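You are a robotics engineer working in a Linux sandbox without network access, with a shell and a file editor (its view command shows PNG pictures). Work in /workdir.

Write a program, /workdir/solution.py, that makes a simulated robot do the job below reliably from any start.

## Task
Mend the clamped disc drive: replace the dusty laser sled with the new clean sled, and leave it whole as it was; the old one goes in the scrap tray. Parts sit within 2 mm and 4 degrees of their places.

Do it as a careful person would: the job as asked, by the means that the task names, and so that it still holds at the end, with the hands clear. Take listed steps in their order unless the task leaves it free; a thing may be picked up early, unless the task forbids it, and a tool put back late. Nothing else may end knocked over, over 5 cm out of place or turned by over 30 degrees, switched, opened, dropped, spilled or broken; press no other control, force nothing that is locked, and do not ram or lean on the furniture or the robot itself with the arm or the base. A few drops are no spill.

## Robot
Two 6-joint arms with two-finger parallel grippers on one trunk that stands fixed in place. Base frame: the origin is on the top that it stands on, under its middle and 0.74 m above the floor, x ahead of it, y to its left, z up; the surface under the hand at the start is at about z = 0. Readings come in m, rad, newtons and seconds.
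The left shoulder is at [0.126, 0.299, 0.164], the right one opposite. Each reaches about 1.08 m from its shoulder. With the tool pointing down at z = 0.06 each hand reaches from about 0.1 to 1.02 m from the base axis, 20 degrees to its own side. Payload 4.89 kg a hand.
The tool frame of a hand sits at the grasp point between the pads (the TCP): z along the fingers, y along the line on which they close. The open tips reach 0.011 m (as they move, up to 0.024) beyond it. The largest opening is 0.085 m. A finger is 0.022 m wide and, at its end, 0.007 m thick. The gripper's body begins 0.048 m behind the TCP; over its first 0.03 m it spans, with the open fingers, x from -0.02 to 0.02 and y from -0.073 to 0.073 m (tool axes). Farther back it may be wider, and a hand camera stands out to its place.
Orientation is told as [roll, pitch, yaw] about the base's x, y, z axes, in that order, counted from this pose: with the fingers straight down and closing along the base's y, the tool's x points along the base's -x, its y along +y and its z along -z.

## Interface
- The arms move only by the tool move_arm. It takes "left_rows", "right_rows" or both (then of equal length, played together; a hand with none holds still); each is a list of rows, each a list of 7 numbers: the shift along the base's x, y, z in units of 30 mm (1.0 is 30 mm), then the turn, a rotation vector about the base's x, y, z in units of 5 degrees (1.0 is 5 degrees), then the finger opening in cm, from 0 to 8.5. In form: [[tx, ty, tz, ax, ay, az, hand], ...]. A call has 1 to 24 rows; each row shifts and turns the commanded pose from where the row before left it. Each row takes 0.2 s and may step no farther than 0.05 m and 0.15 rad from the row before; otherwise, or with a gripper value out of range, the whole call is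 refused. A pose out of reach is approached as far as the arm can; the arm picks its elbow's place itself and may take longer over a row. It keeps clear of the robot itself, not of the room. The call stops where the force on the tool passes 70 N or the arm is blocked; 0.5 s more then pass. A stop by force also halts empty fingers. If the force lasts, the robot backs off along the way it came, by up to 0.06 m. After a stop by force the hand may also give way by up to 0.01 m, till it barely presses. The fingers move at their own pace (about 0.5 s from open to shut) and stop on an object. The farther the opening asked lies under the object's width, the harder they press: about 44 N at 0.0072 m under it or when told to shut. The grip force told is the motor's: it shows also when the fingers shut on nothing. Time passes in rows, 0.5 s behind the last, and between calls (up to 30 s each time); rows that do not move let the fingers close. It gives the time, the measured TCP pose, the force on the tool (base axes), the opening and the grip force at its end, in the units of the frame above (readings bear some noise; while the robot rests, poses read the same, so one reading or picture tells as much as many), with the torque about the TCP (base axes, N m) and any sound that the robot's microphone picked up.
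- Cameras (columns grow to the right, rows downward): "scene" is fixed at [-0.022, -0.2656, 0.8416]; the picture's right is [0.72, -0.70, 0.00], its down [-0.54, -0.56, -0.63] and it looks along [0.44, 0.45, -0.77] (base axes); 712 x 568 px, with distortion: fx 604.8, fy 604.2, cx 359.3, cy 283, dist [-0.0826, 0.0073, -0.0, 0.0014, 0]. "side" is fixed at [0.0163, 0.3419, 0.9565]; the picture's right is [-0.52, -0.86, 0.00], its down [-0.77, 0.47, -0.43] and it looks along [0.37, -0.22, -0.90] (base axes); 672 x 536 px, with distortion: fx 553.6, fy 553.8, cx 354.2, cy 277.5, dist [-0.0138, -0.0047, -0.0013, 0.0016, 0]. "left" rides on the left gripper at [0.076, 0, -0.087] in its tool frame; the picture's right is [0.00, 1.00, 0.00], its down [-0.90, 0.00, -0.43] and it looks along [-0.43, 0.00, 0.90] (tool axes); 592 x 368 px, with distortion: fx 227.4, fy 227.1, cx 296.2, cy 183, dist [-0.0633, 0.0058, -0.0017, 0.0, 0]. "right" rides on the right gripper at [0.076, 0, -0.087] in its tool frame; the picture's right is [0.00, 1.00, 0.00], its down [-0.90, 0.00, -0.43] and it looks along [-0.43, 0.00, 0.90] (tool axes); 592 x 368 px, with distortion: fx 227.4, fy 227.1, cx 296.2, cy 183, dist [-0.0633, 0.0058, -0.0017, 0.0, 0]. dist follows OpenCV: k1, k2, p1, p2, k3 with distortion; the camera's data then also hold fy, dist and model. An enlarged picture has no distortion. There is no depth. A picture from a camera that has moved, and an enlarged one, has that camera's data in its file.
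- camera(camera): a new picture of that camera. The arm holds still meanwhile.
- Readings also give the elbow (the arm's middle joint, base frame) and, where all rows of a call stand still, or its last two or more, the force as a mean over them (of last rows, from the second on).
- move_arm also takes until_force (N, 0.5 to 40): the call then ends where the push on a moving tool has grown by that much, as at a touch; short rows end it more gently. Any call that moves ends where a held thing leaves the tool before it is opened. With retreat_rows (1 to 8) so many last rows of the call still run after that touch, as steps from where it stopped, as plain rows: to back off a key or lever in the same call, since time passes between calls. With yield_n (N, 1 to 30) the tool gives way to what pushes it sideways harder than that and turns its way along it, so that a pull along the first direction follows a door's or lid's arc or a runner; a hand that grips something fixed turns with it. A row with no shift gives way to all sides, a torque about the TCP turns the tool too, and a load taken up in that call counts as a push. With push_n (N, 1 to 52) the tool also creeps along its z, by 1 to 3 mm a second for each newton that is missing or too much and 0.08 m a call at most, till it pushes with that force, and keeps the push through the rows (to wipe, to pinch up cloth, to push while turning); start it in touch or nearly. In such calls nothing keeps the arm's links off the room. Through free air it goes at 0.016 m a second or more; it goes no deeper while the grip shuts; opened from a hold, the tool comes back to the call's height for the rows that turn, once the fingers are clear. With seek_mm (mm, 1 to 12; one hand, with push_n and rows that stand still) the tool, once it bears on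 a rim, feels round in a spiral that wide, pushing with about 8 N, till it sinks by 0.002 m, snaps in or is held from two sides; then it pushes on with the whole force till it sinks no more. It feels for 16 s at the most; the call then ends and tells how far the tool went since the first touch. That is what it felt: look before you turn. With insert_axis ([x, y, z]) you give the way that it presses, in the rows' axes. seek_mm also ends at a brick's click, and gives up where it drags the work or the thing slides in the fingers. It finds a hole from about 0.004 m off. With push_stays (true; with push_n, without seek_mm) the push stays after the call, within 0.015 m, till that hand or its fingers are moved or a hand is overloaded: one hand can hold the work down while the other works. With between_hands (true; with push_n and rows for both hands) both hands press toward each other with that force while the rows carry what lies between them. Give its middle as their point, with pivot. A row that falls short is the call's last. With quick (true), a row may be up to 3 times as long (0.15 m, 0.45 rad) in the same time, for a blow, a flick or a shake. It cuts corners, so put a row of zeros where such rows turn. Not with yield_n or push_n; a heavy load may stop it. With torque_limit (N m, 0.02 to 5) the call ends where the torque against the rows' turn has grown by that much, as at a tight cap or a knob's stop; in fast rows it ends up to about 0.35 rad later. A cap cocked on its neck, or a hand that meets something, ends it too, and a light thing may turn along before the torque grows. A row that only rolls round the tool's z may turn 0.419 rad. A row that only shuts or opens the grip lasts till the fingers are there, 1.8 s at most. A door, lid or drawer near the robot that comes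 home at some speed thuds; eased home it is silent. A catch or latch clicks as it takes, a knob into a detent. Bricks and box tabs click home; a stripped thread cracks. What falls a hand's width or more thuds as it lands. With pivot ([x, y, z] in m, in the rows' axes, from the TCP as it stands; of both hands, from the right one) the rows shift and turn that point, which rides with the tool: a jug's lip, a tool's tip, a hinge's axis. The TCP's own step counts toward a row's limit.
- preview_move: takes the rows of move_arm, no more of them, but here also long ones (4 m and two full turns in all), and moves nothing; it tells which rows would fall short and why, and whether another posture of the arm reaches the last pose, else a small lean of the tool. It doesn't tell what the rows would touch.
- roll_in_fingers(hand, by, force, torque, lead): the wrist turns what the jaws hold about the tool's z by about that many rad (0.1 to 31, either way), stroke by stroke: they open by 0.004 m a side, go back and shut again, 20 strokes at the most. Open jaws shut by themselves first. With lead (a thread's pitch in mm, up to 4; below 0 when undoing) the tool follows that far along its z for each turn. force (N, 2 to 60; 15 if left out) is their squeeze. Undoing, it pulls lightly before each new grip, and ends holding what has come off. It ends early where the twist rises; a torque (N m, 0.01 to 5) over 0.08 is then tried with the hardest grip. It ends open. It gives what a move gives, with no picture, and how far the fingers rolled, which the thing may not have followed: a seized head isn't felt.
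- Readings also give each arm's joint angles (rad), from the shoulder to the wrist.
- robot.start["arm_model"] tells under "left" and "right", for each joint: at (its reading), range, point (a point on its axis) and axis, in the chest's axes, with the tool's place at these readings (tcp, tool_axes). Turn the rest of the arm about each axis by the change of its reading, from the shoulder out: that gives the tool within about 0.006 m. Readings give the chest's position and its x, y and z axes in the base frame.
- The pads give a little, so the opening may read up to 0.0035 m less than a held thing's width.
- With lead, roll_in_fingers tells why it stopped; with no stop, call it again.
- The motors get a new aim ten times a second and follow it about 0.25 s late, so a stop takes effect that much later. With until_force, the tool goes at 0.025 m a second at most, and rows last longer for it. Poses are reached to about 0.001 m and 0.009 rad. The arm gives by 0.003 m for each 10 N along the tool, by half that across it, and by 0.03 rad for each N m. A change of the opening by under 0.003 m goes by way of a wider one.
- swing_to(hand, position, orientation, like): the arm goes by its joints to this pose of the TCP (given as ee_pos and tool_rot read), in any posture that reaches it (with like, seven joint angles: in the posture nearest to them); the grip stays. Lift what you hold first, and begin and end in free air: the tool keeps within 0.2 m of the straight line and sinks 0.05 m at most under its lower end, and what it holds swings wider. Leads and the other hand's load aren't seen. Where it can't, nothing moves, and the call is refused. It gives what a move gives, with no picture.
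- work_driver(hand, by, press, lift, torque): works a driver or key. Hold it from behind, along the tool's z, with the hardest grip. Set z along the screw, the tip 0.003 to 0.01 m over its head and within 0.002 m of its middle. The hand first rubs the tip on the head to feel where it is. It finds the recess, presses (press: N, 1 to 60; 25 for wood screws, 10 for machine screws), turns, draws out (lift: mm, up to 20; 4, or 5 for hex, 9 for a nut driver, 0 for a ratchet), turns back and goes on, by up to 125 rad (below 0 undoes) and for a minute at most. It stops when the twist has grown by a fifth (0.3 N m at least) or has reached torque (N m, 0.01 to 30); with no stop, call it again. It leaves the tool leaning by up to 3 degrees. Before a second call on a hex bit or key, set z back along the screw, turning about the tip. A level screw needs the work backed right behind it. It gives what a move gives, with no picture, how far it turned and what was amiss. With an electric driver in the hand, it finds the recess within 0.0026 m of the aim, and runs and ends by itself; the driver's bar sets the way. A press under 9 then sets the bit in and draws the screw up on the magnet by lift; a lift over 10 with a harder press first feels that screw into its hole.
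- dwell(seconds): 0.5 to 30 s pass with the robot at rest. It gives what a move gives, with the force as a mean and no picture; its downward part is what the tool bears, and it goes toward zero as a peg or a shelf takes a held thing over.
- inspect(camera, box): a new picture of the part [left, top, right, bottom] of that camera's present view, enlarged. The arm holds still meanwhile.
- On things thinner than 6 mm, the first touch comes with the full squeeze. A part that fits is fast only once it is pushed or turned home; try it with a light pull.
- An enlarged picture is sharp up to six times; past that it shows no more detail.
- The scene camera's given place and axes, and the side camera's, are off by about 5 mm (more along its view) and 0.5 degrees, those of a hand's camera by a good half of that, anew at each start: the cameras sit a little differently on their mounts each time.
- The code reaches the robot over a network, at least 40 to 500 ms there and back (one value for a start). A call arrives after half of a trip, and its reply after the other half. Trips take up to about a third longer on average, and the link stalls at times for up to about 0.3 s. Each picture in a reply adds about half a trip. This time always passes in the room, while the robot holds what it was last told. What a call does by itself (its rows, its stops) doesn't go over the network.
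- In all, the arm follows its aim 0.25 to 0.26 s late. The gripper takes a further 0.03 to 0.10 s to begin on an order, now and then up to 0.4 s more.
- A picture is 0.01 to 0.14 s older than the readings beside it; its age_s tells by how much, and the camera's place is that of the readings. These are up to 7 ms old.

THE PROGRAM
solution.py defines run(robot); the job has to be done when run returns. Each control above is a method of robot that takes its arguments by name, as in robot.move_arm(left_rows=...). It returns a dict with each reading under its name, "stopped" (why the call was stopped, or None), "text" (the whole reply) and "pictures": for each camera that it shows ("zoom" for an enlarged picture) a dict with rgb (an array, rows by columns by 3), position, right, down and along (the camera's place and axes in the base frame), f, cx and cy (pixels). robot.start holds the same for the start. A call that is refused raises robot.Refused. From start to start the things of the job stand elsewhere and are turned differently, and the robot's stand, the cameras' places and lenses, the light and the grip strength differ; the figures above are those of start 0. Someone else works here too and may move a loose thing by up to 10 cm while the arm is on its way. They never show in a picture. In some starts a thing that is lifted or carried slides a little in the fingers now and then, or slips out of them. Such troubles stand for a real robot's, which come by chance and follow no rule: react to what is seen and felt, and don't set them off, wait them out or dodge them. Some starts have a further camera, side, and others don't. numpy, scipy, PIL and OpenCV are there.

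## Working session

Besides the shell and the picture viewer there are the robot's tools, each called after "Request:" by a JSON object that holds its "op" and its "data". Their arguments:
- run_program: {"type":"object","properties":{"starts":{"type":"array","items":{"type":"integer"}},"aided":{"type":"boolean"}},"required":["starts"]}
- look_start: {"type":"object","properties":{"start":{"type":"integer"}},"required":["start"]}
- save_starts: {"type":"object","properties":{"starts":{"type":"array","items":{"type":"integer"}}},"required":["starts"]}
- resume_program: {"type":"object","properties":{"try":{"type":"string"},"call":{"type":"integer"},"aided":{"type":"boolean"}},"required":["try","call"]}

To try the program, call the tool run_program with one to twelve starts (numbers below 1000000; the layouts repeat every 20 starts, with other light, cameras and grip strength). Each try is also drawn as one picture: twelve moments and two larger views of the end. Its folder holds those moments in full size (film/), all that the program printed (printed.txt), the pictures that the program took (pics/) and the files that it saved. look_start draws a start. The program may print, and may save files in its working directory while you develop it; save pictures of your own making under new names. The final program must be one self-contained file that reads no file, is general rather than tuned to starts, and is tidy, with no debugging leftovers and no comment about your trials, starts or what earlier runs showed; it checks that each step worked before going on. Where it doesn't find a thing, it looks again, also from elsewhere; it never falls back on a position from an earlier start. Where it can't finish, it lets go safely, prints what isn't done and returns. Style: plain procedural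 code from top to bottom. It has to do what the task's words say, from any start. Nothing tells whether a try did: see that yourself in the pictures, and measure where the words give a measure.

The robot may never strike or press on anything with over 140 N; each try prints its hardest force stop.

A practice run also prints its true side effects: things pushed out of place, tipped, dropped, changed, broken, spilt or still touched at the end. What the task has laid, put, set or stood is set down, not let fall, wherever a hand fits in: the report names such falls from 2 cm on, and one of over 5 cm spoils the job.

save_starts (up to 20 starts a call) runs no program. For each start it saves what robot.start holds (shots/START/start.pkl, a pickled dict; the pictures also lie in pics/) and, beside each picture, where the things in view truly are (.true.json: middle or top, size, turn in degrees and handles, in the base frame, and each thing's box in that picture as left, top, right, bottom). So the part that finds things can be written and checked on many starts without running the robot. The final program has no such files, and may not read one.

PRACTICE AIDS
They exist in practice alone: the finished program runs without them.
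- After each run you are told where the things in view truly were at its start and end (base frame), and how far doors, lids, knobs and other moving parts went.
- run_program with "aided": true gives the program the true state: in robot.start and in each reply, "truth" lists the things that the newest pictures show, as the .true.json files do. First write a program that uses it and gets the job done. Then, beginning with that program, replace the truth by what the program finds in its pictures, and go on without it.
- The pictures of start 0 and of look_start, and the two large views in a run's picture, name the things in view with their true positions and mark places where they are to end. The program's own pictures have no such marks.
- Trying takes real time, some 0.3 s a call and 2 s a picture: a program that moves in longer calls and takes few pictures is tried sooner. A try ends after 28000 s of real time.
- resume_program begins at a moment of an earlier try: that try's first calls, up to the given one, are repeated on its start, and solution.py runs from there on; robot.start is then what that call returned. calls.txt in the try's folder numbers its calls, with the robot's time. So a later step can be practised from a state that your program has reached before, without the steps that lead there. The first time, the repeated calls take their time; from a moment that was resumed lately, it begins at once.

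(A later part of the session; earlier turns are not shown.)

```bash
cd /workdir; cat runs/012_start6/printed.txt | cut -c1-230
```

```text
  sight lid p2 356.40 217.60 28.24 | 0.05 -0.04 -0.10 q 1.00
  measure lid p4 357.07 217.80 29.96 | 0.00 0.00 -0.17 (free 30.01 | 0.39 -0.01 -0.16) q 0.99 0.98 J0.98 J0.99   TRUE [0.356, 0.222] yaw 0.0 tilt 0 z [0.031, 0.054]
CAL 356.07 221.67 35.42 | 0.00 0.00 -0.09  mount 4.77 1.43 -5.52 | -0.05 -0.12 -0.14 q 1.00 0.95 0.98 0.99 0.98 0.99 0.94 J0.97   TRUE [0.356, 0.222] yaw 0.0 tilt 0 z [0.031, 0.054]
  sight scrap tray p13 320.72 394.41 23.87 | -1.27 -0.17 -179.91 q 0.99 0.99
  measure scrap tray p15 320.53 394.65 24.09 | 0.00 0.00 -0.11 (free 24.16 | -0.16 0.20 -0.13) q 1.00 1.00 1.00 J1.00 J1.00   TRUE [0.32, 0.395] yaw 0.0 tilt 0 z [0.0, 0.025]
  sight bar mat p17 465.36 420.78 1.99 | -0.21 0.19 -0.24 q 1.00 0.53
  measure bar mat p19 465.37 420.80 2.15 | 0.00 0.00 -0.19 (free 2.18 | -0.23 0.24 -0.28) q 0.53 1.00 1.00 J1.00 J1.00 
  sight block mat p20 None q 
  sight block mat p22 383.20 -129.11 2.52 | -0.49 0.04 -0.22 q 0.81 0.53
  measure block mat p24 383.89 -130.53 2.59 | 0.00 0.00 -0.10 (free 2.60 | -0.03 0.02 -0.10) q 0.54 0.91 0.88 J0.90 J0.90 
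  sight clean sled p26 300.68 -89.65 17.10 | -1.29 1.80 0.07 q 1.00
  measure clean sled p28 300.60 -90.42 17.94 | 0.00 0.00 -0.08 (free 17.93 | 0.32 -0.20 -0.02) q 1.00 1.00 J1.00 J1.00   TRUE [0.3, -0.09] yaw 0.0 tilt 0 z [0.013, 0.019]
  measure lid p30 356.14 221.75 35.40 | 0.00 0.00 -0.07 (free 35.43 | 0.12 -0.17 -0.09) q 0.99 0.98 J0.98 J0.99   TRUE [0.356, 0.222] yaw 0.0 tilt 0 z [0.031, 0.054]
PLAN lid t 79.0 #56 grip 3.50 0.00 27.36 | 0.00 0.00 90.00 22 to 420.59 -130.59 17.09 | 0.00 0.00 -0.10
    #71 [0.3595, 0.2237, 0.0716] F [-0.9, -0.3, -0.5] gap 0.0027 ['heard: pop'] 
  picked p31 gap 0.0027 q 0.99
  in hand p32 change 0.43 0.89 -4.12 | 0.18 -0.04 -0.10 q 0.95   TRUE [0.42, -0.13] yaw 0.0 tilt 0 z [0.019, 0.044]
    #79 [0.4241, -0.1311, 0.0489] F [-0.3, -0.2, 0.8] gap 0.0027 [] stopped in row 7 (left hand): TOUCH
  set down True miss 0.37 0.16 0.34 | -0.22 0.08 0.07
  measure lid p34 421.38 -130.84 17.41 | 0.00 0.00 0.03 (free 17.39 | 0.05 -0.25 0.04) q 0.98 0.98 J0.98 J0.98   TRUE [0.421, -0.131] yaw 0.0 tilt 0 z [0.013, 0.036]
  measure deck plate p36 335.67 221.92 32.23 | 0.00 0.00 -0.38 (free 32.16 | -0.37 -0.33 -0.34) q 1.00 1.00 J1.00 J1.00   TRUE [0.335, 0.222] yaw 0.0 tilt 0 z [0.025, 0.033]
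  measure deck plate p38 335.88 221.80 31.91 | 0.00 0.00 -0.34 (free 31.85 | -0.27 -0.49 -0.28) q 0.95 1.00 J1.00 J0.99   TRUE [0.335, 0.222] yaw 0.0 tilt 0 z [0.025, 0.033]
PLAN deck plate t 135.2 #95 grip 0.00 0.00 15.20 | 0.00 0.00 0.00 64 to 465.75 384.60 17.15 | 0.00 0.00 -0.19
  picked p39 gap 0.0518 q 1.00
deck plate: it slipped out of the fingers
  measure deck plate p41 466.94 384.47 18.60 | 0.00 0.00 -1.94 (free 18.60 | -0.18 0.13 -1.96) q 0.99 1.00 J1.00 J1.00   TRUE [0.467, 0.385] yaw -2.0 tilt 0 z [0.011, 0.019]
  measure dusty sled p43 319.76 221.76 30.19 | 0.00 0.00 -0.11 (free 30.17 | 0.08 -0.59 -0.09) q 1.00 1.00 J1.00 J1.00   TRUE [0.319, 0.222] yaw 0.0 tilt 0 z [0.025, 0.031]
  measure dusty sled p45 319.48 221.77 30.33 | 0.00 0.00 -0.12 (free 30.33 | 0.26 -0.08 -0.06) q 1.00 1.00 J0.96 J0.96   TRUE [0.319, 0.222] yaw 0.0 tilt 0 z [0.025, 0.031]
  measure scrap tray p47 320.44 394.91 24.08 | 0.00 0.00 179.89 (free 24.15 | 0.33 -0.27 179.85) q 1.00 1.00 1.00 J1.00 J1.00   TRUE [0.32, 0.395] yaw 0.0 tilt 0 z [0.0, 0.025]
PLAN dusty sled t 188.4 #137 grip -6.00 0.00 18.10 | 0.00 0.00 0.00 54 to 320.44 394.91 7.58 | 0.00 0.00 -0.12
  picked p48 gap 0.0419 q 0.99
  in hand p49 change -0.11 -0.25 -1.95 | 0.05 1.67 -0.11 q 1.00   TRUE [0.32, 0.396] yaw 0.0 tilt 2 z [0.013, 0.02]
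  in hand p50 change -0.08 0.03 0.06 | 0.04 0.05 0.03 q 1.00   TRUE [0.319, 0.395] yaw 0.0 tilt 1 z [0.017, 0.024]
  in hand p51 change -0.00 0.00 0.01 | -0.01 -0.02 -0.00 q 1.00   TRUE [0.321, 0.395] yaw 0.0 tilt 0 z [0.016, 0.022]
  set down False miss 0.78 2.23 4.01 | -0.04 0.21 0.04
dusty sled: it didn't go all the way down
  measure dusty sled p53 321.30 396.94 8.84 | 0.00 0.00 -0.45 (free 8.79 | -0.52 -0.51 -0.54) q 1.00 1.00 J1.00 J1.00   TRUE [0.32, 0.397] yaw 0.0 tilt 0 z [0.004, 0.01]
  measure clean sled p55 300.69 -90.21 17.33 | 0.09 -1.56 0.00 (free 17.33 | 0.09 -1.56 0.00) q 1.00 1.00 J0.77   TRUE [0.3, -0.09] yaw 0.0 tilt 0 z [0.013, 0.019]
PLAN clean sled t 269.6 #193 grip -6.00 0.00 18.10 | 0.00 0.00 0.00 54 to 319.76 221.76 30.19 | 0.00 0.00 -0.11
  picked p56 gap 0.0418 q 1.00
  in hand p57 change -0.46 -0.29 0.33 | -1.46 0.75 -0.16 q 0.98   TRUE [0.319, 0.221] yaw 0.0 tilt 2 z [0.04, 0.048]
    #218 [0.3141, 0.2224, 0.0482] F [0.0, 0.2, 0.1] gap 0.0418 [] stopped in row 6 (left hand): TOUCH
  set down True miss 0.06 0.78 0.30 | -0.14 0.12 0.14
  measure clean sled p59 319.66 222.25 29.78 | 0.00 0.00 0.18 (free 29.76 | 0.41 0.32 0.21) q 1.00 1.00 J0.99 J1.00   TRUE [0.319, 0.223] yaw 0.0 tilt 0 z [0.025, 0.031]
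  measure deck plate p61 467.21 384.40 17.87 | 0.00 0.00 -1.93 (free 17.82 | -0.02 -0.39 -1.85) q 1.00 0.99 J1.00 J1.00   TRUE [0.467, 0.385] yaw -2.0 tilt 0 z [0.011, 0.019]
PLAN deck plate t 318.8 #230 grip 0.00 0.00 15.20 | 0.00 0.00 0.00 64 to 335.67 221.92 32.23 | 0.00 0.00 -0.38
  picked p62 gap 0.0521 q 0.87
deck plate: it slipped out of the fingers
  measure deck plate p64 476.01 380.11 17.52 | 3.96 8.51 -31.30 (free 17.52 | 3.96 8.51 -31.30) q 0.99 0.99 J0.99   TRUE [0.475, 0.381] yaw -31.0 tilt 10 z [0.003, 0.026]
PLAN deck plate t 350.9 #255 grip 0.00 0.00 15.20 | 0.00 0.00 0.00 64 to 335.67 221.92 32.23 | 0.00 0.00 -0.38
  picked p65 gap 0.052 q 0.99
    #276 [0.4334, 0.3296, 0.0711] F [-0.2, -0.1, 0.7] gap 0.0431 [] stopped in row 5 (left hand): the held thing left the tool; the commanded pose is now the measu
deck plate: it slipped out of the fingers
  measure deck plate p67 436.70 339.30 12.54 | 13.04 -0.08 -16.02 (free 12.54 | 13.04 -0.08 -16.02) q 1.00 1.00 J0.99   TRUE [0.436, 0.34] yaw -16.0 tilt 13 z [0.0, 0.019]
PLAN deck plate t 388.6 #283 grip 0.00 0.00 15.20 | 0.00 0.00 0.00 64 to 335.67 221.92 32.23 | 0.00 0.00 -0.38
    #296 [0.4355, 0.3358, 0.0272] F [-0.4, 0.6, 3.7] gap 0.0521 [] 
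  picked p68 gap 0.0521 q 1.00
  in hand p69 change -0.06 -0.12 0.38 | -1.72 0.79 -0.02 q 1.00   TRUE [0.335, 0.223] yaw 0.0 tilt 2 z [0.037, 0.047]
    #305 [0.3358, 0.2207, 0.0468] F [1.4, 0.6, 1.4] gap 0.0521 [] stopped in row 6 (left hand): TOUCH
  set down True miss 0.28 -0.95 -0.24 | -0.23 -0.01 -0.02
  measure deck plate p71 335.87 220.75 32.58 | 0.00 0.00 -0.42 (free 32.51 | -0.50 -0.22 -0.41) q 1.00 1.00 J1.00 J1.00   TRUE [0.335, 0.221] yaw 0.0 tilt 0 z [0.025, 0.033]
  measure lid p73 421.47 -131.00 17.35 | 0.00 0.00 0.06 (free 17.36 | -0.02 -0.37 0.06) q 0.98 0.99 J0.98 J0.98   TRUE [0.421, -0.131] yaw 0.0 tilt 0 z [0.013, 0.036]
PLAN lid t 434.7 #317 grip 3.50 0.00 27.36 | 0.00 0.00 -90.00 22 to 356.07 221.67 35.42 | 0.00 0.00 -0.09
  picked p74 gap 0.0025 q 0.95
  in hand p75 change -0.36 -0.51 0.42 | 0.11 -0.29 -0.06 q 0.95   TRUE [0.357, 0.221] yaw 0.0 tilt 0 z [0.044, 0.068]
    #340 [0.3597, 0.2219, 0.0637] F [0.1, 0.3, 1.1] gap 0.0025 [] stopped in row 5 (left hand): TOUCH
    #342 [0.3597, 0.2218, 0.0636] F [-2.1, 1.3, 4.0] gap 0.0031 [] 
    #343 [0.3599, 0.2216, 0.0633] F [-3.2, 3.2, 8.6] gap 0.0031 [] 
    #344 [0.3593, 0.2222, 0.0625] F [-5.3, 3.6, 10.2] gap 0.0031 ['heard: snap'] 
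  set down True miss -0.82 0.04 0.17 | 0.11 0.11 -0.27
  measure lid p77 356.33 221.71 35.40 | 0.00 0.00 -0.15 (free 35.41 | 0.09 -0.11 -0.15) q 0.99 0.97 J0.98 J0.98   TRUE [0.356, 0.222] yaw 0.0 tilt 0 z [0.031, 0.054]
The drive is mended.
END t 488.3 calls 353 pics 77 cpu 12
```

View /workdir/runs/012_start3/film.png

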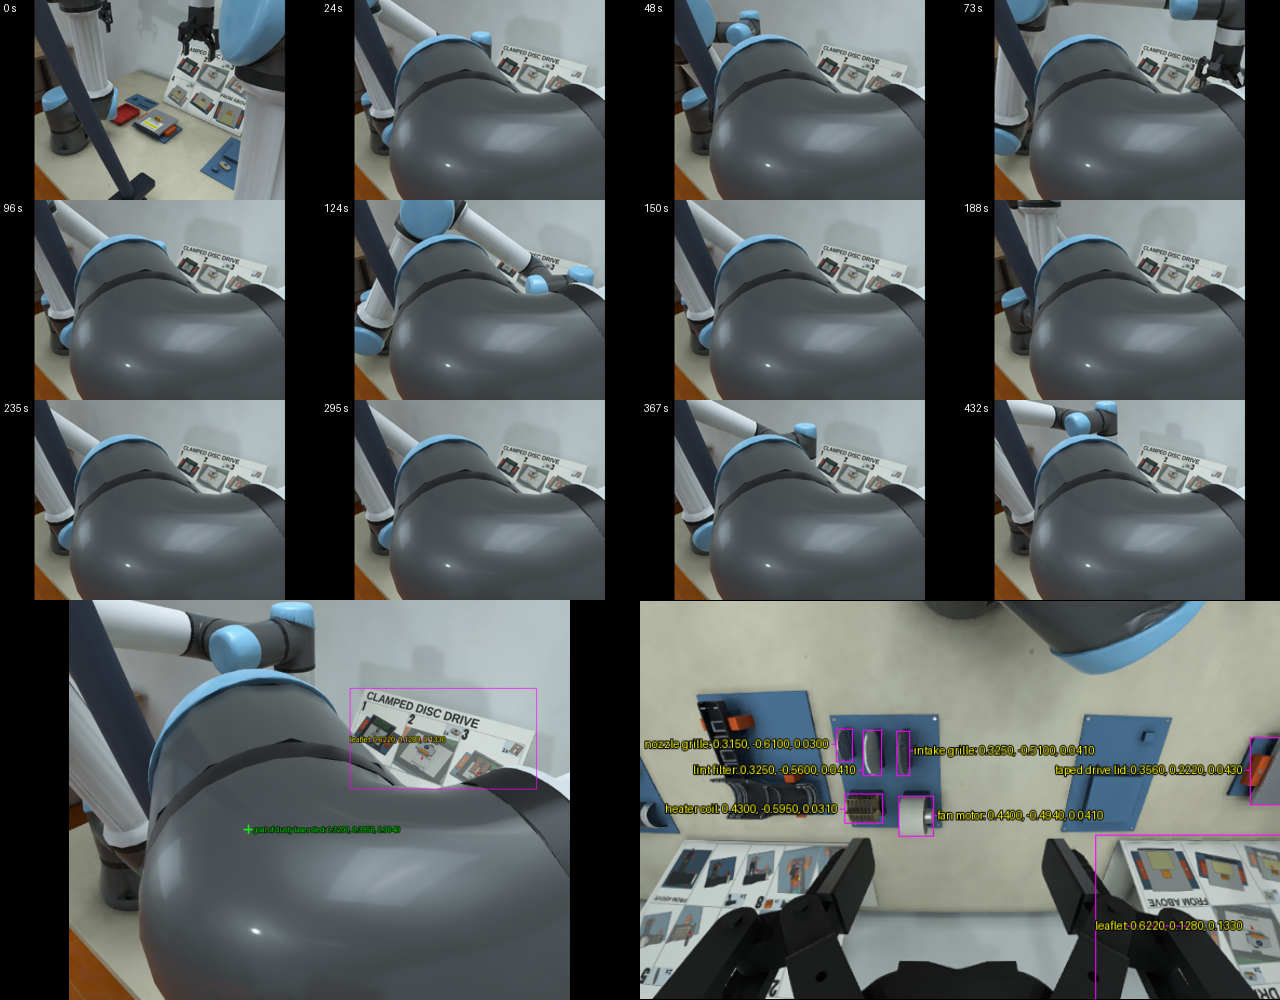

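```bash
cd /workdir; for s in 1 2 4 5; do echo "=== $s"; grep -v "^    #\|sight\|picked" runs/012_start$s/printed.txt | cut -c1-200; done
```

```text
=== 1
  measure lid p4 352.43 219.74 35.68 | 0.00 0.00 -0.37 (free 35.65 | -0.09 0.16 -0.36) q 0.99 0.98 J0.96 J0.95   TRUE [0.356, 0.222] yaw 0.0 tilt 0 z [0.031, 0.054]
CAL 355.49 221.73 35.56 | 0.00 0.00 -0.36  mount 0.94 1.28 1.25 | -0.29 0.20 0.10 q 1.00 0.97 0.98 1.00 0.96 0.95 0.98 J0.97   TRUE [0.356, 0.222] yaw 0.0 tilt 0 z [0.031, 0.054]
  measure scrap tray p15 319.68 394.79 24.24 | 0.00 0.00 179.62 (free 24.25 | 0.32 -0.28 179.62) q 1.00 1.00 1.00 J1.00 J1.00   TRUE [0.32, 0.395] yaw 0.0 tilt 0 z [0.0, 0.025]
  measure bar mat p19 464.79 420.75 2.67 | 0.00 0.00 -0.47 (free 2.69 | 0.08 0.21 -0.48) q 1.00 0.53 1.00 J0.99 J0.99 
  measure block mat p26 382.77 -130.29 2.68 | 0.00 0.00 -0.37 (free 2.76 | 0.17 0.30 -0.37) q 0.57 1.00 1.00 J1.00 J1.00 
  measure clean sled p30 301.33 -122.51 8.30 | 0.00 0.00 -1.05 (free 8.28 | 0.55 -0.26 -0.92) q 1.00 1.00 J1.00 J1.00   TRUE [0.301, -0.122] yaw -1.0 tilt 0 z [0.003, 0.009]
  measure clean sled p32 301.21 -122.55 7.91 | 0.00 0.00 -1.04 (free 7.92 | 0.25 -0.70 -0.97) q 1.00 1.00 J0.76 J0.76   TRUE [0.301, -0.122] yaw -1.0 tilt 0 z [0.003, 0.009]
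PLAN clean sled t 68.1 #58 grip 0.00 0.00 20.06 | 0.00 0.00 90.00 35 to 299.23 -89.74 17.68 | 0.00 0.00 -0.37
clean sled: it is no longer where it was
  measure clean sled p34 FAILED  q 0.08   TRUE [0.355, -0.162] yaw -2.0 tilt 0 z [0.003, 0.009]
  measure clean sled p38 354.94 -161.77 8.06 | 0.00 0.00 -2.29 (free 8.05 | 0.30 -0.26 -2.23) q 1.00 1.00 J0.77 J0.77   TRUE [0.355, -0.162] yaw -2.0 tilt 0 z [0.003, 0.009]
PLAN clean sled t 90.3 #74 grip 0.00 0.00 18.10 | 0.00 0.00 0.00 54 to 299.23 -89.74 17.68 | 0.00 0.00 -0.37
  in hand p40 change -0.32 -0.47 1.10 | -2.02 -0.72 -0.88 q 1.00   TRUE [0.3, -0.091] yaw -1.0 tilt 2 z [0.024, 0.032]
  set down True miss 0.35 -0.87 0.71 | -0.14 0.00 -0.07
  measure clean sled p42 298.88 -90.35 17.98 | 0.00 0.00 -0.33 (free 18.00 | 0.29 -1.01 -0.25) q 1.00 1.00 J0.72 J0.62   TRUE [0.299, -0.09] yaw 0.0 tilt 0 z [0.013, 0.019]
  measure lid p44 355.06 221.86 35.76 | 0.00 0.00 -0.33 (free 35.81 | 0.28 -0.12 -0.34) q 0.99 0.97 J0.74 J0.72   TRUE [0.356, 0.222] yaw 0.0 tilt 0 z [0.031, 0.054]
PLAN lid t 128.7 #106 grip 3.50 0.00 27.36 | 0.00 0.00 90.00 22 to 419.46 -130.53 17.18 | 0.00 0.00 -0.37
  in hand p46 change 0.63 0.28 -0.41 | 0.11 0.25 -0.31 q 0.98   TRUE [0.42, -0.13] yaw 0.0 tilt 1 z [0.022, 0.047]
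  set down True miss -0.08 -0.39 0.64 | -0.29 0.14 0.19
  measure lid p48 418.19 -131.16 17.53 | 0.00 0.00 -0.23 (free 17.52 | 0.28 -0.00 -0.23) q 0.96 0.98 J0.68 J0.68   TRUE [0.419, -0.131] yaw 0.0 tilt 0 z [0.013, 0.036]
  measure deck plate p50 334.78 221.89 32.48 | 0.00 0.00 -0.66 (free 32.48 | -0.11 -0.11 -0.65) q 1.00 1.00 J0.83 J0.82   TRUE [0.335, 0.222] yaw 0.0 tilt 0 z [0.025, 0.033]
  measure deck plate p52 334.87 221.71 32.45 | 0.00 0.00 -0.67 (free 32.43 | -0.23 -0.30 -0.64) q 1.00 1.00 J0.91 J0.91   TRUE [0.335, 0.222] yaw 0.0 tilt 0 z [0.025, 0.033]
PLAN deck plate t 185.3 #152 grip 0.00 0.00 15.20 | 0.00 0.00 0.00 64 to 464.99 384.55 17.67 | 0.00 0.00 -0.47
  in hand p54 change 0.18 -0.40 -0.24 | -0.29 -0.27 -0.44 q 0.98   TRUE [0.467, 0.383] yaw 0.0 tilt 0 z [0.022, 0.031]
  set down True miss -0.42 0.06 0.69 | 0.11 0.13 -0.08
  measure deck plate p56 463.80 385.00 18.21 | 0.00 0.00 -0.49 (free 18.22 | 0.09 -0.11 -0.47) q 1.00 1.00 J0.89 J0.89   TRUE [0.464, 0.385] yaw 0.0 tilt 0 z [0.011, 0.019]
  measure dusty sled p58 318.54 222.00 30.16 | 0.00 0.00 -0.31 (free 30.20 | -0.17 -1.00 -0.27) q 1.00 1.00 J0.66 J0.67   TRUE [0.319, 0.222] yaw 0.0 tilt 0 z [0.025, 0.031]
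  measure dusty sled p60 318.66 221.71 30.62 | 0.00 0.00 -0.37 (free 30.63 | 0.24 -0.34 -0.31) q 1.00 1.00 J0.76 J0.76   TRUE [0.319, 0.222] yaw 0.0 tilt 0 z [0.025, 0.031]
  measure scrap tray p62 319.74 394.76 24.62 | 0.00 0.00 179.60 (free 24.70 | -0.11 -0.49 179.61) q 1.00 1.00 1.00 J1.00 J1.00   TRUE [0.32, 0.395] yaw 0.0 tilt 0 z [0.0, 0.025]
PLAN dusty sled t 237.4 #199 grip 0.00 0.00 18.10 | 0.00 0.00 0.00 54 to 319.74 394.76 8.12 | 0.00 0.00 -0.37
  in hand p64 change -0.40 -0.44 0.34 | -1.86 -0.05 -0.74 q 1.00   TRUE [0.32, 0.395] yaw -1.0 tilt 2 z [0.013, 0.021]
  set down True miss -0.44 -0.49 1.51 | -0.54 -0.04 -0.32
  measure dusty sled p66 318.79 394.78 9.75 | 0.00 0.00 -0.60 (free 9.75 | 0.24 0.01 -0.58) q 1.00 1.00 J0.77 J0.77   TRUE [0.319, 0.395] yaw 0.0 tilt 0 z [0.004, 0.01]
  measure clean sled p68 298.81 -89.99 18.12 | 0.00 0.00 -0.36 (free 18.09 | 0.75 -0.39 -0.22) q 1.00 1.00 J0.62 J0.62   TRUE [0.299, -0.09] yaw 0.0 tilt 0 z [0.013, 0.019]
PLAN clean sled t 273.6 #228 grip -6.00 0.00 18.10 | 0.00 0.00 0.00 54 to 318.54 222.00 30.16 | 0.00 0.00 -0.31
  in hand p70 change -0.46 -0.49 -1.17 | -0.32 0.47 -0.26 q 0.99   TRUE [0.318, 0.221] yaw 0.0 tilt 1 z [0.036, 0.043]
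  set down True miss 0.32 0.65 0.31 | 0.08 0.07 0.11
  measure clean sled p72 318.38 222.58 30.95 | 0.00 0.00 -0.20 (free 30.90 | 1.02 0.81 -0.04) q 1.00 1.00 J0.99 J1.00   TRUE [0.319, 0.223] yaw 0.0 tilt 0 z [0.025, 0.031]
  measure deck plate p74 463.79 385.01 18.60 | 0.00 0.00 -0.52 (free 18.59 | -0.10 0.21 -0.55) q 1.00 1.00 J0.93 J0.94   TRUE [0.464, 0.385] yaw 0.0 tilt 0 z [0.011, 0.019]
PLAN deck plate t 312.1 #261 grip 0.00 0.00 15.20 | 0.00 0.00 0.00 64 to 334.78 221.89 32.48 | 0.00 0.00 -0.66
  in hand p76 change 0.14 -0.40 -0.12 | -0.44 -0.04 -0.22 q 1.00   TRUE [0.334, 0.222] yaw 0.0 tilt 0 z [0.037, 0.046]
  set down True miss 0.05 -0.28 0.19 | -0.05 0.36 0.04
  measure deck plate p78 334.53 221.96 32.51 | 0.00 0.00 -0.62 (free 32.49 | -0.33 -0.20 -0.61) q 1.00 1.00 J0.91 J0.91   TRUE [0.335, 0.222] yaw 0.0 tilt 0 z [0.025, 0.033]
  measure lid p80 418.37 -131.10 17.28 | 0.00 0.00 -0.19 (free 17.29 | 0.15 -0.10 -0.19) q 0.97 1.00 J0.80 J0.80   TRUE [0.419, -0.131] yaw 0.0 tilt 0 z [0.013, 0.036]
PLAN lid t 353.3 #296 grip 3.50 0.00 27.36 | 0.00 0.00 90.00 22 to 355.49 221.73 35.56 | 0.00 0.00 -0.36
lid: it slipped out of the fingers
  measure lid p82 FAILED  q    TRUE [0.418, -0.126] yaw -1.0 tilt 0 z [0.013, 0.036]
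  measure lid p86 417.42 -126.07 17.23 | 0.00 0.00 -0.84 (free 17.24 | 0.13 -0.15 -0.85) q 0.97 0.99 J0.79 J0.76   TRUE [0.418, -0.126] yaw -1.0 tilt 0 z [0.013, 0.036]
PLAN lid t 387.9 #323 grip 3.50 0.00 27.36 | 0.00 0.00 90.00 22 to 355.49 221.73 35.56 | 0.00 0.00 -0.36
  in hand p88 change 0.65 0.96 1.55 | 0.11 0.11 -0.38 q 1.00   TRUE [0.356, 0.222] yaw -1.0 tilt 0 z [0.044, 0.067]
  set down True miss 0.61 0.16 0.53 | -0.01 0.22 0.28
  measure lid p90 355.16 221.70 35.74 | 0.00 0.00 -0.14 (free 35.69 | 0.42 0.16 -0.11) q 1.00 0.97 J0.79 J0.81   TRUE [0.356, 0.222] yaw 0.0 tilt 0 z [0.031, 0.054]
The drive is mended.
END t 440.7 calls 364 pics 90 cpu 17
=== 2
  measure lid p4 352.49 221.48 37.79 | 0.00 0.00 0.10 (free 37.79 | 0.10 -0.01 0.10) q 0.99 0.98 J0.85 J0.85   TRUE [0.356, 0.222] yaw 0.0 tilt 0 z [0.031, 0.054]
CAL 354.93 221.55 35.30 | 0.00 0.00 0.13  mount 0.68 1.30 3.79 | 0.02 -0.13 -0.07 q 1.00 0.97 0.97 1.00 0.96 0.96 0.94 J0.95   TRUE [0.356, 0.222] yaw 0.0 tilt 0 z [0.031, 0.054]
  measure scrap tray p15 319.35 394.66 24.13 | 0.00 0.00 0.12 (free 24.18 | -0.04 0.27 0.12) q 1.00 1.00 1.00 J1.00 J1.00   TRUE [0.32, 0.395] yaw 0.0 tilt 0 z [0.0, 0.025]
  measure bar mat p19 464.22 420.54 2.07 | 0.00 0.00 0.02 (free 2.10 | -0.36 0.08 -0.08) q 0.53 1.00 1.00 J1.00 J1.00 
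  measure block mat p24 382.63 -130.48 2.47 | 0.00 0.00 0.09 (free 2.51 | -0.06 0.11 0.09) q 0.56 1.00 1.00 J1.00 J1.00 
  measure clean sled p28 336.36 -106.27 7.58 | 0.00 0.00 -1.52 (free 7.58 | 0.12 0.16 -1.50) q 1.00 1.00 J1.00 J1.00   TRUE [0.337, -0.106] yaw -2.0 tilt 0 z [0.003, 0.009]
  measure lid p30 355.07 221.68 35.41 | 0.00 0.00 0.09 (free 35.39 | -0.11 0.17 0.09) q 0.99 0.98 J0.84 J0.86   TRUE [0.356, 0.222] yaw 0.0 tilt 0 z [0.031, 0.054]
PLAN lid t 61.0 #56 grip 3.50 0.00 27.36 | 0.00 0.00 -90.00 22 to 419.33 -130.43 16.97 | 0.00 0.00 0.09
  in hand p32 change -0.18 0.15 -1.08 | 0.40 0.06 0.11 q 0.99   TRUE [0.42, -0.129] yaw 0.0 tilt 0 z [0.022, 0.046]
  set down True miss 0.32 -0.82 0.29 | -0.00 0.01 -0.04
  measure lid p34 419.23 -131.84 17.49 | 0.00 0.00 0.04 (free 17.48 | -0.06 -0.07 0.04) q 0.98 0.97 J0.98 J0.98   TRUE [0.42, -0.132] yaw 0.0 tilt 0 z [0.013, 0.036]
  measure deck plate p36 334.66 221.76 32.22 | 0.00 0.00 -0.22 (free 32.17 | -0.57 -0.21 -0.20) q 1.00 1.00 J0.99 J1.00   TRUE [0.335, 0.222] yaw 0.0 tilt 0 z [0.025, 0.033]
  measure deck plate p38 334.57 221.97 31.76 | 0.00 0.00 -0.20 (free 31.71 | -0.64 -0.47 -0.14) q 1.00 1.00 J1.00 J1.00   TRUE [0.335, 0.222] yaw 0.0 tilt 0 z [0.025, 0.033]
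PLAN deck plate t 108.5 #98 grip 0.00 0.00 15.20 | 0.00 0.00 0.00 64 to 464.73 384.34 17.07 | 0.00 0.00 0.02
  in hand p40 change 0.06 -0.03 0.82 | -0.30 -0.44 -0.23 q 0.73 0.73   TRUE [0.464, 0.385] yaw 0.0 tilt 0 z [0.024, 0.032]
  set down True miss 1.15 -1.29 1.15 | -0.01 -0.16 -0.48
  measure deck plate p42 465.65 382.88 18.15 | 0.00 0.00 -0.39 (free 18.11 | -0.54 -0.19 -0.38) q 1.00 1.00 J1.00 J1.00   TRUE [0.466, 0.383] yaw 0.0 tilt 0 z [0.011, 0.019]
  measure dusty sled p44 318.39 221.80 30.28 | 0.00 0.00 0.19 (free 30.28 | -0.18 0.14 0.15) q 1.00 1.00 J0.87 J0.87   TRUE [0.319, 0.222] yaw 0.0 tilt 0 z [0.025, 0.031]
  measure dusty sled p46 318.71 221.70 29.95 | 0.00 0.00 0.16 (free 29.96 | -0.12 -0.11 0.14) q 1.00 1.00 J0.94 J0.94   TRUE [0.319, 0.222] yaw 0.0 tilt 0 z [0.025, 0.031]
  measure scrap tray p48 319.09 394.54 24.28 | 0.00 0.00 0.10 (free 24.47 | -0.11 0.59 0.09) q 1.00 1.00 1.00 J1.00 J1.00   TRUE [0.32, 0.395] yaw 0.0 tilt 0 z [0.0, 0.025]
PLAN dusty sled t 152.0 #142 grip -6.00 0.00 18.10 | 0.00 0.00 0.00 54 to 319.09 394.54 7.78 | 0.00 0.00 0.16
  in hand p50 change -0.71 -0.09 -2.07 | -0.18 1.17 0.13 q 1.00   TRUE [0.32, 0.396] yaw 0.0 tilt 1 z [0.014, 0.021]
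  set down True miss -0.08 1.26 1.27 | 0.04 -0.03 0.09
  measure dusty sled p52 318.94 395.75 9.23 | 0.00 0.00 0.27 (free 9.23 | -0.22 0.19 0.23) q 1.00 1.00 J1.00 J1.00   TRUE [0.32, 0.396] yaw 0.0 tilt 0 z [0.004, 0.01]
  measure clean sled p54 336.30 -106.04 7.82 | 0.00 0.00 -1.49 (free 7.80 | 0.09 0.59 -1.46) q 1.00 1.00 J1.00 J1.00   TRUE [0.337, -0.106] yaw -2.0 tilt 0 z [0.003, 0.009]
PLAN clean sled t 189.8 #175 grip 0.00 0.00 18.10 | 0.00 0.00 0.00 54 to 318.39 221.80 30.28 | 0.00 0.00 0.19
  in hand p56 change 0.59 -0.13 -0.19 | -0.05 -0.05 0.06 q 0.99   TRUE [0.319, 0.222] yaw 0.0 tilt 0 z [0.037, 0.044]
  set down True miss -0.35 -1.02 -0.37 | -0.33 -0.22 0.28
  measure clean sled p58 317.61 220.30 30.69 | 0.00 0.00 0.49 (free 30.69 | -0.13 0.29 0.44) q 1.00 1.00 J0.90 J0.90   TRUE [0.318, 0.221] yaw 0.0 tilt 0 z [0.025, 0.031]
PLAN clean sled t 225.0 #207 grip 0.00 0.00 18.10 | 0.00 0.00 0.00 54 to 318.39 221.80 30.28 | 0.00 0.00 0.19
  in hand p60 change 0.45 -0.12 -1.87 | -0.12 -0.48 0.01 q 0.99   TRUE [0.318, 0.221] yaw 0.0 tilt 0 z [0.036, 0.043]
  set down True miss 0.27 0.02 -0.45 | -0.29 -0.25 -0.17
  measure clean sled p62 318.65 221.65 29.54 | 0.00 0.00 0.03 (free 29.51 | 0.06 0.82 0.08) q 1.00 1.00 J1.00 J1.00   TRUE [0.319, 0.222] yaw 0.0 tilt 0 z [0.025, 0.031]
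  measure deck plate p64 465.28 382.82 18.39 | 0.00 0.00 -0.42 (free 18.39 | -0.27 -0.46 -0.37) q 1.00 1.00 J0.93 J0.91   TRUE [0.466, 0.383] yaw 0.0 tilt 0 z [0.011, 0.019]
PLAN deck plate t 256.3 #239 grip 0.00 0.00 15.20 | 0.00 0.00 0.00 64 to 334.66 221.76 32.22 | 0.00 0.00 -0.22
  in hand p66 change 0.85 -0.02 -0.95 | -0.45 0.20 -0.14 q 1.00   TRUE [0.336, 0.222] yaw 0.0 tilt 1 z [0.035, 0.045]
  set down True miss -0.89 0.41 0.14 | 0.23 -0.20 0.19
  measure deck plate p68 333.55 221.80 31.67 | 0.00 0.00 -0.08 (free 31.64 | -0.74 -0.60 -0.01) q 1.00 1.00 J1.00 J1.00   TRUE [0.334, 0.222] yaw 0.0 tilt 0 z [0.025, 0.033]
  measure lid p70 419.32 -132.11 17.80 | 0.00 0.00 0.06 (free 17.78 | -0.27 0.07 0.06) q 0.98 0.99 J0.98 J0.97   TRUE [0.42, -0.132] yaw 0.0 tilt 0 z [0.013, 0.036]
PLAN lid t 293.5 #273 grip 3.50 0.00 27.36 | 0.00 0.00 -90.00 22 to 354.93 221.55 35.30 | 0.00 0.00 0.13
  in hand p72 change -0.17 -0.16 0.33 | -0.04 -0.05 0.03 q 0.99   TRUE [0.355, 0.22] yaw 0.0 tilt 0 z [0.043, 0.067]
  set down True miss 0.38 0.68 -0.05 | -0.04 -0.22 -0.00
  measure lid p74 355.26 221.67 35.23 | 0.00 0.00 0.13 (free 35.19 | -0.13 0.14 0.13) q 0.99 0.97 J0.78 J0.77   TRUE [0.356, 0.222] yaw 0.0 tilt 0 z [0.031, 0.054]
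The drive is mended.
END t 341.3 calls 314 pics 74 cpu 12
=== 4
  measure lid p4 357.05 223.86 36.74 | 0.00 0.00 -0.32 (free 36.77 | -0.24 -0.20 -0.33) q 0.98 0.97 J0.97 J0.97   TRUE [0.356, 0.222] yaw 0.0 tilt 0 z [0.031, 0.054]
CAL 356.18 221.99 34.40 | 0.00 0.00 0.12  mount -2.90 -0.63 1.79 | 0.24 0.30 -0.35 q 1.00 0.97 0.97 1.00 0.94 0.95 0.93 J0.96   TRUE [0.356, 0.222] yaw 0.0 tilt 0 z [0.031, 0.054]
  measure scrap tray p15 320.79 394.93 22.96 | 0.00 0.00 -179.91 (free 23.05 | -0.03 -0.36 -179.90) q 1.00 1.00 1.00 J1.00 J1.00   TRUE [0.32, 0.395] yaw 0.0 tilt 0 z [0.0, 0.025]
  measure bar mat p19 465.67 421.13 1.01 | 0.00 0.00 0.02 (free 1.04 | -0.22 0.17 -0.06) q 0.53 1.00 1.00 J1.00 J1.00 
  measure block mat p24 383.63 -130.22 1.22 | 0.00 0.00 0.11 (free 1.26 | -0.08 0.13 0.10) q 0.54 0.93 0.89 J0.91 J0.91 
  measure clean sled p28 299.57 -97.06 16.87 | 0.00 0.00 -1.82 (free 16.83 | 0.55 0.76 -1.71) q 1.00 1.00 J0.90 J0.92   TRUE [0.299, -0.097] yaw -2.0 tilt 0 z [0.013, 0.019]
  measure lid p30 356.40 221.87 34.28 | 0.00 0.00 0.14 (free 34.28 | 0.01 -0.00 0.14) q 0.99 0.96 J0.93 J0.93   TRUE [0.356, 0.222] yaw 0.0 tilt 0 z [0.031, 0.054]
PLAN lid t 69.6 #56 grip 3.50 0.00 27.36 | 0.00 0.00 -90.00 22 to 420.33 -130.16 15.72 | 0.00 0.00 0.11
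  in hand p32 change 0.15 -0.82 -0.58 | 0.13 -0.07 0.07 q 0.95   TRUE [0.421, -0.131] yaw 0.0 tilt 0 z [0.023, 0.046]
  set down True miss -0.38 0.73 0.53 | 0.13 -0.07 0.07
  measure lid p34 420.73 -128.42 16.39 | 0.00 0.00 0.26 (free 16.40 | -0.01 -0.03 0.26) q 0.98 0.96 J0.93 J0.93   TRUE [0.42, -0.129] yaw 0.0 tilt 0 z [0.013, 0.036]
  measure deck plate p36 335.68 221.99 31.38 | 0.00 0.00 -0.14 (free 31.36 | -0.49 -0.09 -0.14) q 1.00 1.00 J0.96 J0.96   TRUE [0.335, 0.222] yaw 0.0 tilt 0 z [0.025, 0.033]
  measure deck plate p38 335.94 222.09 31.39 | 0.00 0.00 -0.18 (free 31.35 | -0.46 -0.13 -0.17) q 0.99 1.00 J0.99 J0.99   TRUE [0.335, 0.222] yaw 0.0 tilt 0 z [0.025, 0.033]
PLAN deck plate t 120.8 #97 grip 0.00 0.00 15.20 | 0.00 0.00 0.00 64 to 466.18 384.93 16.01 | 0.00 0.00 0.02
  in hand p40 change 0.24 0.31 -0.74 | -0.71 -0.33 -0.32 q 0.74 0.74   TRUE [0.467, 0.384] yaw 0.0 tilt 0 z [0.02, 0.029]
  set down True miss 1.82 0.94 1.05 | -0.14 -0.21 0.17
  measure deck plate p42 467.92 385.84 16.80 | 0.00 0.00 0.26 (free 16.80 | -0.24 -0.17 0.28) q 0.87 0.92 J0.89 J0.89   TRUE [0.467, 0.385] yaw 0.0 tilt 0 z [0.011, 0.019]
  measure dusty sled p44 319.90 222.01 29.04 | 0.00 0.00 0.15 (free 29.02 | 0.03 -0.32 0.15) q 1.00 1.00 J1.00 J0.99   TRUE [0.319, 0.222] yaw 0.0 tilt 0 z [0.025, 0.031]
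  measure dusty sled p46 319.88 222.02 28.89 | 0.00 0.00 0.20 (free 28.91 | -0.12 -0.58 0.19) q 1.00 1.00 J0.78 J0.78   TRUE [0.319, 0.222] yaw 0.0 tilt 0 z [0.025, 0.031]
  measure scrap tray p48 320.58 394.93 23.24 | 0.00 0.00 0.11 (free 23.34 | -0.15 0.47 0.10) q 1.00 1.00 1.00 J1.00 J1.00   TRUE [0.32, 0.395] yaw 0.0 tilt 0 z [0.0, 0.025]
PLAN dusty sled t 167.1 #139 grip -6.00 0.00 18.10 | 0.00 0.00 0.00 54 to 320.58 394.93 6.74 | 0.00 0.00 0.20
  in hand p50 change -0.30 0.18 0.02 | 1.46 -0.11 0.08 q 1.00   TRUE [0.318, 0.394] yaw 0.0 tilt 1 z [0.015, 0.023]
  set down True miss 0.13 -0.23 2.06 | 0.25 0.18 -0.11
  measure dusty sled p52 320.22 394.59 8.22 | 0.00 0.00 0.19 (free 8.23 | -0.32 -0.33 0.16) q 1.00 1.00 J0.78 J0.78   TRUE [0.32, 0.394] yaw 0.0 tilt 0 z [0.004, 0.01]
  measure clean sled p54 299.62 -96.98 16.63 | 0.00 0.00 -1.81 (free 16.62 | 0.11 0.37 -1.80) q 1.00 1.00 J0.99 J0.99   TRUE [0.299, -0.097] yaw -2.0 tilt 0 z [0.013, 0.019]
PLAN clean sled t 207.6 #172 grip -6.00 0.00 18.10 | 0.00 0.00 0.00 54 to 319.90 222.01 29.04 | 0.00 0.00 0.15
  in hand p56 change -0.00 0.20 -0.99 | 0.00 -0.31 -0.03 q 0.95   TRUE [0.32, 0.223] yaw 0.0 tilt 0 z [0.037, 0.043]
  set down True miss -0.01 0.83 -0.33 | 0.12 -0.25 -0.17
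  measure clean sled p58 319.52 222.81 29.18 | 0.00 0.00 0.09 (free 29.14 | 0.48 0.77 0.19) q 1.00 1.00 J1.00 J1.00   TRUE [0.319, 0.223] yaw 0.0 tilt 0 z [0.025, 0.031]
  measure deck plate p60 467.72 385.76 17.31 | 0.00 0.00 0.25 (free 17.30 | -0.29 -0.04 0.25) q 0.90 0.89 J0.89 J0.89   TRUE [0.467, 0.385] yaw 0.0 tilt 0 z [0.011, 0.019]
PLAN deck plate t 245.9 #204 grip 0.00 0.00 15.20 | 0.00 0.00 0.00 64 to 335.68 221.99 31.38 | 0.00 0.00 -0.14
  in hand p62 change 0.16 0.31 -0.22 | -0.70 -0.09 -0.29 q 1.00   TRUE [0.337, 0.223] yaw 0.0 tilt 0 z [0.037, 0.046]
  set down True miss 0.71 -0.99 -0.10 | -0.01 -0.20 0.30
  measure deck plate p64 336.39 220.84 31.17 | 0.00 0.00 0.27 (free 31.13 | -0.73 -0.15 0.29) q 1.00 1.00 J0.90 J0.90   TRUE [0.335, 0.221] yaw 0.0 tilt 0 z [0.025, 0.033]
  measure lid p66 420.60 -128.54 16.52 | 0.00 0.00 0.29 (free 16.53 | -0.05 0.02 0.29) q 0.96 0.96 J0.96 J0.96   TRUE [0.42, -0.129] yaw 0.0 tilt 0 z [0.013, 0.036]
PLAN lid t 287.6 #239 grip 3.50 0.00 27.36 | 0.00 0.00 -90.00 22 to 356.18 221.99 34.40 | 0.00 0.00 0.12
  in hand p68 change 0.12 -1.28 0.75 | 0.20 -0.19 0.02 q 0.93   TRUE [0.357, 0.222] yaw 0.0 tilt 0 z [0.044, 0.067]
  set down True miss -0.60 -1.04 -0.09 | 0.02 0.10 -0.12
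  measure lid p70 356.29 221.89 34.65 | 0.00 0.00 0.13 (free 34.65 | -0.02 0.10 0.13) q 0.98 0.96 J0.97 J0.98   TRUE [0.356, 0.222] yaw 0.0 tilt 0 z [0.031, 0.054]
The drive is mended.
END t 341.7 calls 281 pics 70 cpu 11
=== 5
  measure lid p4 356.20 318.71 30.66 | 0.00 0.00 -0.26 (free 30.63 | -0.04 0.12 -0.26) q 1.00 0.98 J0.99 J0.99   TRUE [0.356, 0.322] yaw 0.0 tilt 0 z [0.031, 0.054]
CAL 355.69 322.54 35.41 | 0.00 0.00 -0.12  mount 3.47 1.42 -4.90 | -0.03 0.10 -0.13 q 0.99 0.96 0.98 0.99 0.99 0.97 0.96 J0.96   TRUE [0.356, 0.322] yaw 0.0 tilt 0 z [0.031, 0.054]
  measure scrap tray p15 319.97 495.69 24.37 | 0.00 0.00 -0.14 (free 24.54 | -0.12 0.49 -0.17) q 1.00 1.00 1.00 J1.00 J1.00   TRUE [0.32, 0.495] yaw 0.0 tilt 0 z [0.0, 0.025]
  measure bar mat p19 464.80 521.70 2.09 | 0.00 0.00 -0.22 (free 2.12 | -0.26 0.23 -0.32) q 0.53 1.00 1.00 J1.00 J1.00 
  measure block mat p24 383.14 -29.50 2.55 | 0.00 0.00 -0.12 (free 2.63 | 0.05 0.17 -0.12) q 0.55 1.00 1.00 J1.00 J1.00 
  measure clean sled p28 315.85 -41.43 8.36 | 0.00 0.00 19.43 (free 8.37 | 0.46 0.07 19.48) q 1.00 1.00 J1.00 J1.00   TRUE [0.316, -0.042] yaw 19.0 tilt 0 z [0.003, 0.009]
  measure lid p30 355.63 322.60 35.33 | 0.00 0.00 -0.11 (free 35.33 | 0.00 -0.06 -0.11) q 1.00 0.97 J0.98 J0.98   TRUE [0.356, 0.322] yaw 0.0 tilt 0 z [0.031, 0.054]
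PLAN lid t 84.0 #56 grip 3.50 0.00 27.36 | 0.00 0.00 90.00 22 to 419.84 -29.58 17.05 | 0.00 0.00 -0.12
  in hand p32 change -0.94 -0.82 -0.00 | 0.07 0.07 -0.13 q 0.98   TRUE [0.421, -0.03] yaw 0.0 tilt 0 z [0.024, 0.048]
  set down True miss 0.15 0.31 0.38 | -0.04 0.02 -0.11
  measure lid p34 420.45 -28.36 17.52 | 0.00 0.00 -0.18 (free 17.52 | 0.09 -0.24 -0.18) q 0.96 0.98 J0.97 J0.97   TRUE [0.421, -0.029] yaw 0.0 tilt 0 z [0.013, 0.036]
  measure deck plate p36 335.28 322.76 32.05 | 0.00 0.00 -0.39 (free 31.98 | -0.30 -0.51 -0.32) q 1.00 1.00 J1.00 J1.00   TRUE [0.335, 0.322] yaw 0.0 tilt 0 z [0.025, 0.033]
  measure deck plate p38 335.29 322.74 32.33 | 0.00 0.00 -0.38 (free 32.27 | -0.30 -0.31 -0.35) q 1.00 1.00 J1.00 J1.00   TRUE [0.335, 0.322] yaw 0.0 tilt 0 z [0.025, 0.033]
PLAN deck plate t 142.1 #94 grip 0.00 0.00 15.20 | 0.00 0.00 0.00 64 to 465.16 485.50 17.09 | 0.00 0.00 -0.22
  in hand p40 change 0.64 1.21 0.35 | -0.92 -0.22 -0.67 q 0.75 0.75   TRUE [0.465, 0.484] yaw 0.0 tilt 0 z [0.022, 0.031]
  set down True miss -0.51 -0.22 1.07 | -0.29 0.08 0.06
  measure deck plate p42 464.26 484.79 18.87 | 0.00 0.00 -0.04 (free 18.86 | -0.12 0.34 -0.09) q 1.00 1.00 J1.00 J1.00   TRUE [0.465, 0.484] yaw 0.0 tilt 0 z [0.011, 0.019]
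  measure dusty sled p44 319.04 322.71 30.24 | 0.00 0.00 -0.13 (free 30.20 | 0.05 -0.77 -0.13) q 1.00 1.00 J1.00 J1.00   TRUE [0.319, 0.322] yaw 0.0 tilt 0 z [0.025, 0.031]
  measure dusty sled p46 319.27 322.74 30.10 | 0.00 0.00 -0.14 (free 30.04 | -0.02 -0.70 -0.12) q 1.00 1.00 J1.00 J1.00   TRUE [0.319, 0.322] yaw 0.0 tilt 0 z [0.025, 0.031]
  measure scrap tray p48 319.95 495.57 24.60 | 0.00 0.00 -0.13 (free 24.81 | -0.10 0.67 -0.15) q 1.00 1.00 1.00 J1.00 J1.00   TRUE [0.32, 0.495] yaw 0.0 tilt 0 z [0.0, 0.025]
PLAN dusty sled t 205.8 #142 grip -6.00 0.00 18.10 | 0.00 0.00 0.00 54 to 319.95 495.57 8.10 | 0.00 0.00 -0.14
  in hand p50 change 0.34 1.13 1.08 | 1.58 0.04 0.29 q 1.00   TRUE [0.32, 0.495] yaw 0.0 tilt 1 z [0.016, 0.023]
  set down True miss -0.16 -0.53 1.67 | 0.26 -0.07 -0.37
  measure dusty sled p52 319.82 494.97 8.82 | 0.00 0.00 -0.62 (free 8.76 | -0.23 -0.67 -0.66) q 1.00 1.00 J1.00 J1.00   TRUE [0.32, 0.494] yaw -1.0 tilt 0 z [0.004, 0.01]
  measure clean sled p54 316.05 -41.45 7.79 | 0.00 0.00 19.42 (free 7.77 | 0.19 -0.38 19.46) q 1.00 1.00 J1.00 J1.00   TRUE [0.316, -0.042] yaw 19.0 tilt 0 z [0.003, 0.009]
PLAN clean sled t 251.3 #173 grip -6.00 0.00 18.10 | 0.00 0.00 0.00 54 to 319.04 322.71 30.24 | 0.00 0.00 -0.13
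  in hand p56 change -0.60 1.09 0.57 | 2.34 -0.24 -0.42 q 0.99   TRUE [0.318, 0.322] yaw -1.0 tilt 2 z [0.037, 0.045]
  set down True miss -0.11 0.64 0.61 | 0.45 -0.36 0.12
  measure clean sled p58 318.87 323.36 29.73 | 0.00 0.00 0.05 (free 29.75 | 0.10 -0.48 0.12) q 1.00 1.00 J0.79 J0.86   TRUE [0.319, 0.323] yaw 0.0 tilt 0 z [0.025, 0.031]
  measure deck plate p60 464.57 484.59 17.89 | 0.00 0.00 0.06 (free 17.87 | -0.13 -0.38 0.11) q 1.00 1.00 J1.00 J1.00   TRUE [0.465, 0.484] yaw 0.0 tilt 0 z [0.011, 0.019]
PLAN deck plate t 302.0 #209 grip 0.00 0.00 15.20 | 0.00 0.00 0.00 64 to 335.28 322.76 32.05 | 0.00 0.00 -0.39
  in hand p62 change 0.19 1.19 0.55 | -0.65 -0.60 -0.07 q 1.00   TRUE [0.336, 0.323] yaw 0.0 tilt 0 z [0.038, 0.047]
  set down True miss 0.74 -0.60 0.31 | -0.37 0.09 0.43
  measure deck plate p64 335.38 322.04 32.50 | 0.00 0.00 0.02 (free 32.45 | -0.52 -0.31 0.05) q 1.00 1.00 J0.91 J0.91   TRUE [0.336, 0.321] yaw 0.0 tilt 0 z [0.025, 0.033]
  measure lid p66 420.67 -28.31 17.39 | 0.00 0.00 -0.17 (free 17.39 | 0.09 -0.23 -0.17) q 0.99 0.99 J0.99 J0.99   TRUE [0.421, -0.029] yaw 0.0 tilt 0 z [0.013, 0.036]
PLAN lid t 350.9 #243 grip 3.50 0.00 27.36 | 0.00 0.00 90.00 22 to 355.69 322.54 35.41 | 0.00 0.00 -0.12
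  in hand p68 change -0.96 -0.92 1.29 | 0.15 -0.04 -0.10 q 1.00   TRUE [0.356, 0.323] yaw 0.0 tilt 0 z [0.044, 0.068]
  set down True miss -1.02 -0.93 0.06 | 0.04 0.37 0.09
  measure lid p70 355.50 322.54 35.65 | 0.00 0.00 -0.01 (free 35.63 | 0.06 0.15 -0.01) q 0.99 0.97 J0.98 J0.98   TRUE [0.356, 0.322] yaw 0.0 tilt 0 z [0.031, 0.054]
The drive is mended.
END t 410.5 calls 282 pics 70 cpu 11
```

```bash
cd /workdir; sed -n 150,186p runs/012_start6/calls.txt | cut -c1-260
```

```text
150 206.3 s move_arm
151 207.5 s move_arm
152 209.7 s move_arm
153 210.9 s move_arm
154 212.7 s move_arm
155 214.0 s move_arm
156 216.4 s move_arm
157 218.0 s move_arm
158 218.3 s inspect
159 220.0 s move_arm
160 221.2 s move_arm
161 222.4 s move_arm
162 223.7 s move_arm
163 224.9 s move_arm
164 226.1 s move_arm
165 228.9 s move_arm
166 230.5 s move_arm
167 230.9 s inspect
168 232.5 s move_arm
169 233.7 s move_arm
170 234.9 s move_arm
171 236.2 s move_arm
172 237.4 s move_arm
173 238.6 s move_arm
174 241.4 s move_arm
175 243.1 s move_arm
176 243.4 s inspect
177 245.0 s move_arm
178 246.2 s move_arm
179 249.0 s move_arm
180 250.7 s move_arm
181 253.7 s move_arm
182 255.5 s move_arm
183 256.8 s move_arm
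184 258.4 s move_arm
185 259.8 s move_arm
186 261.2 s move_arm
```

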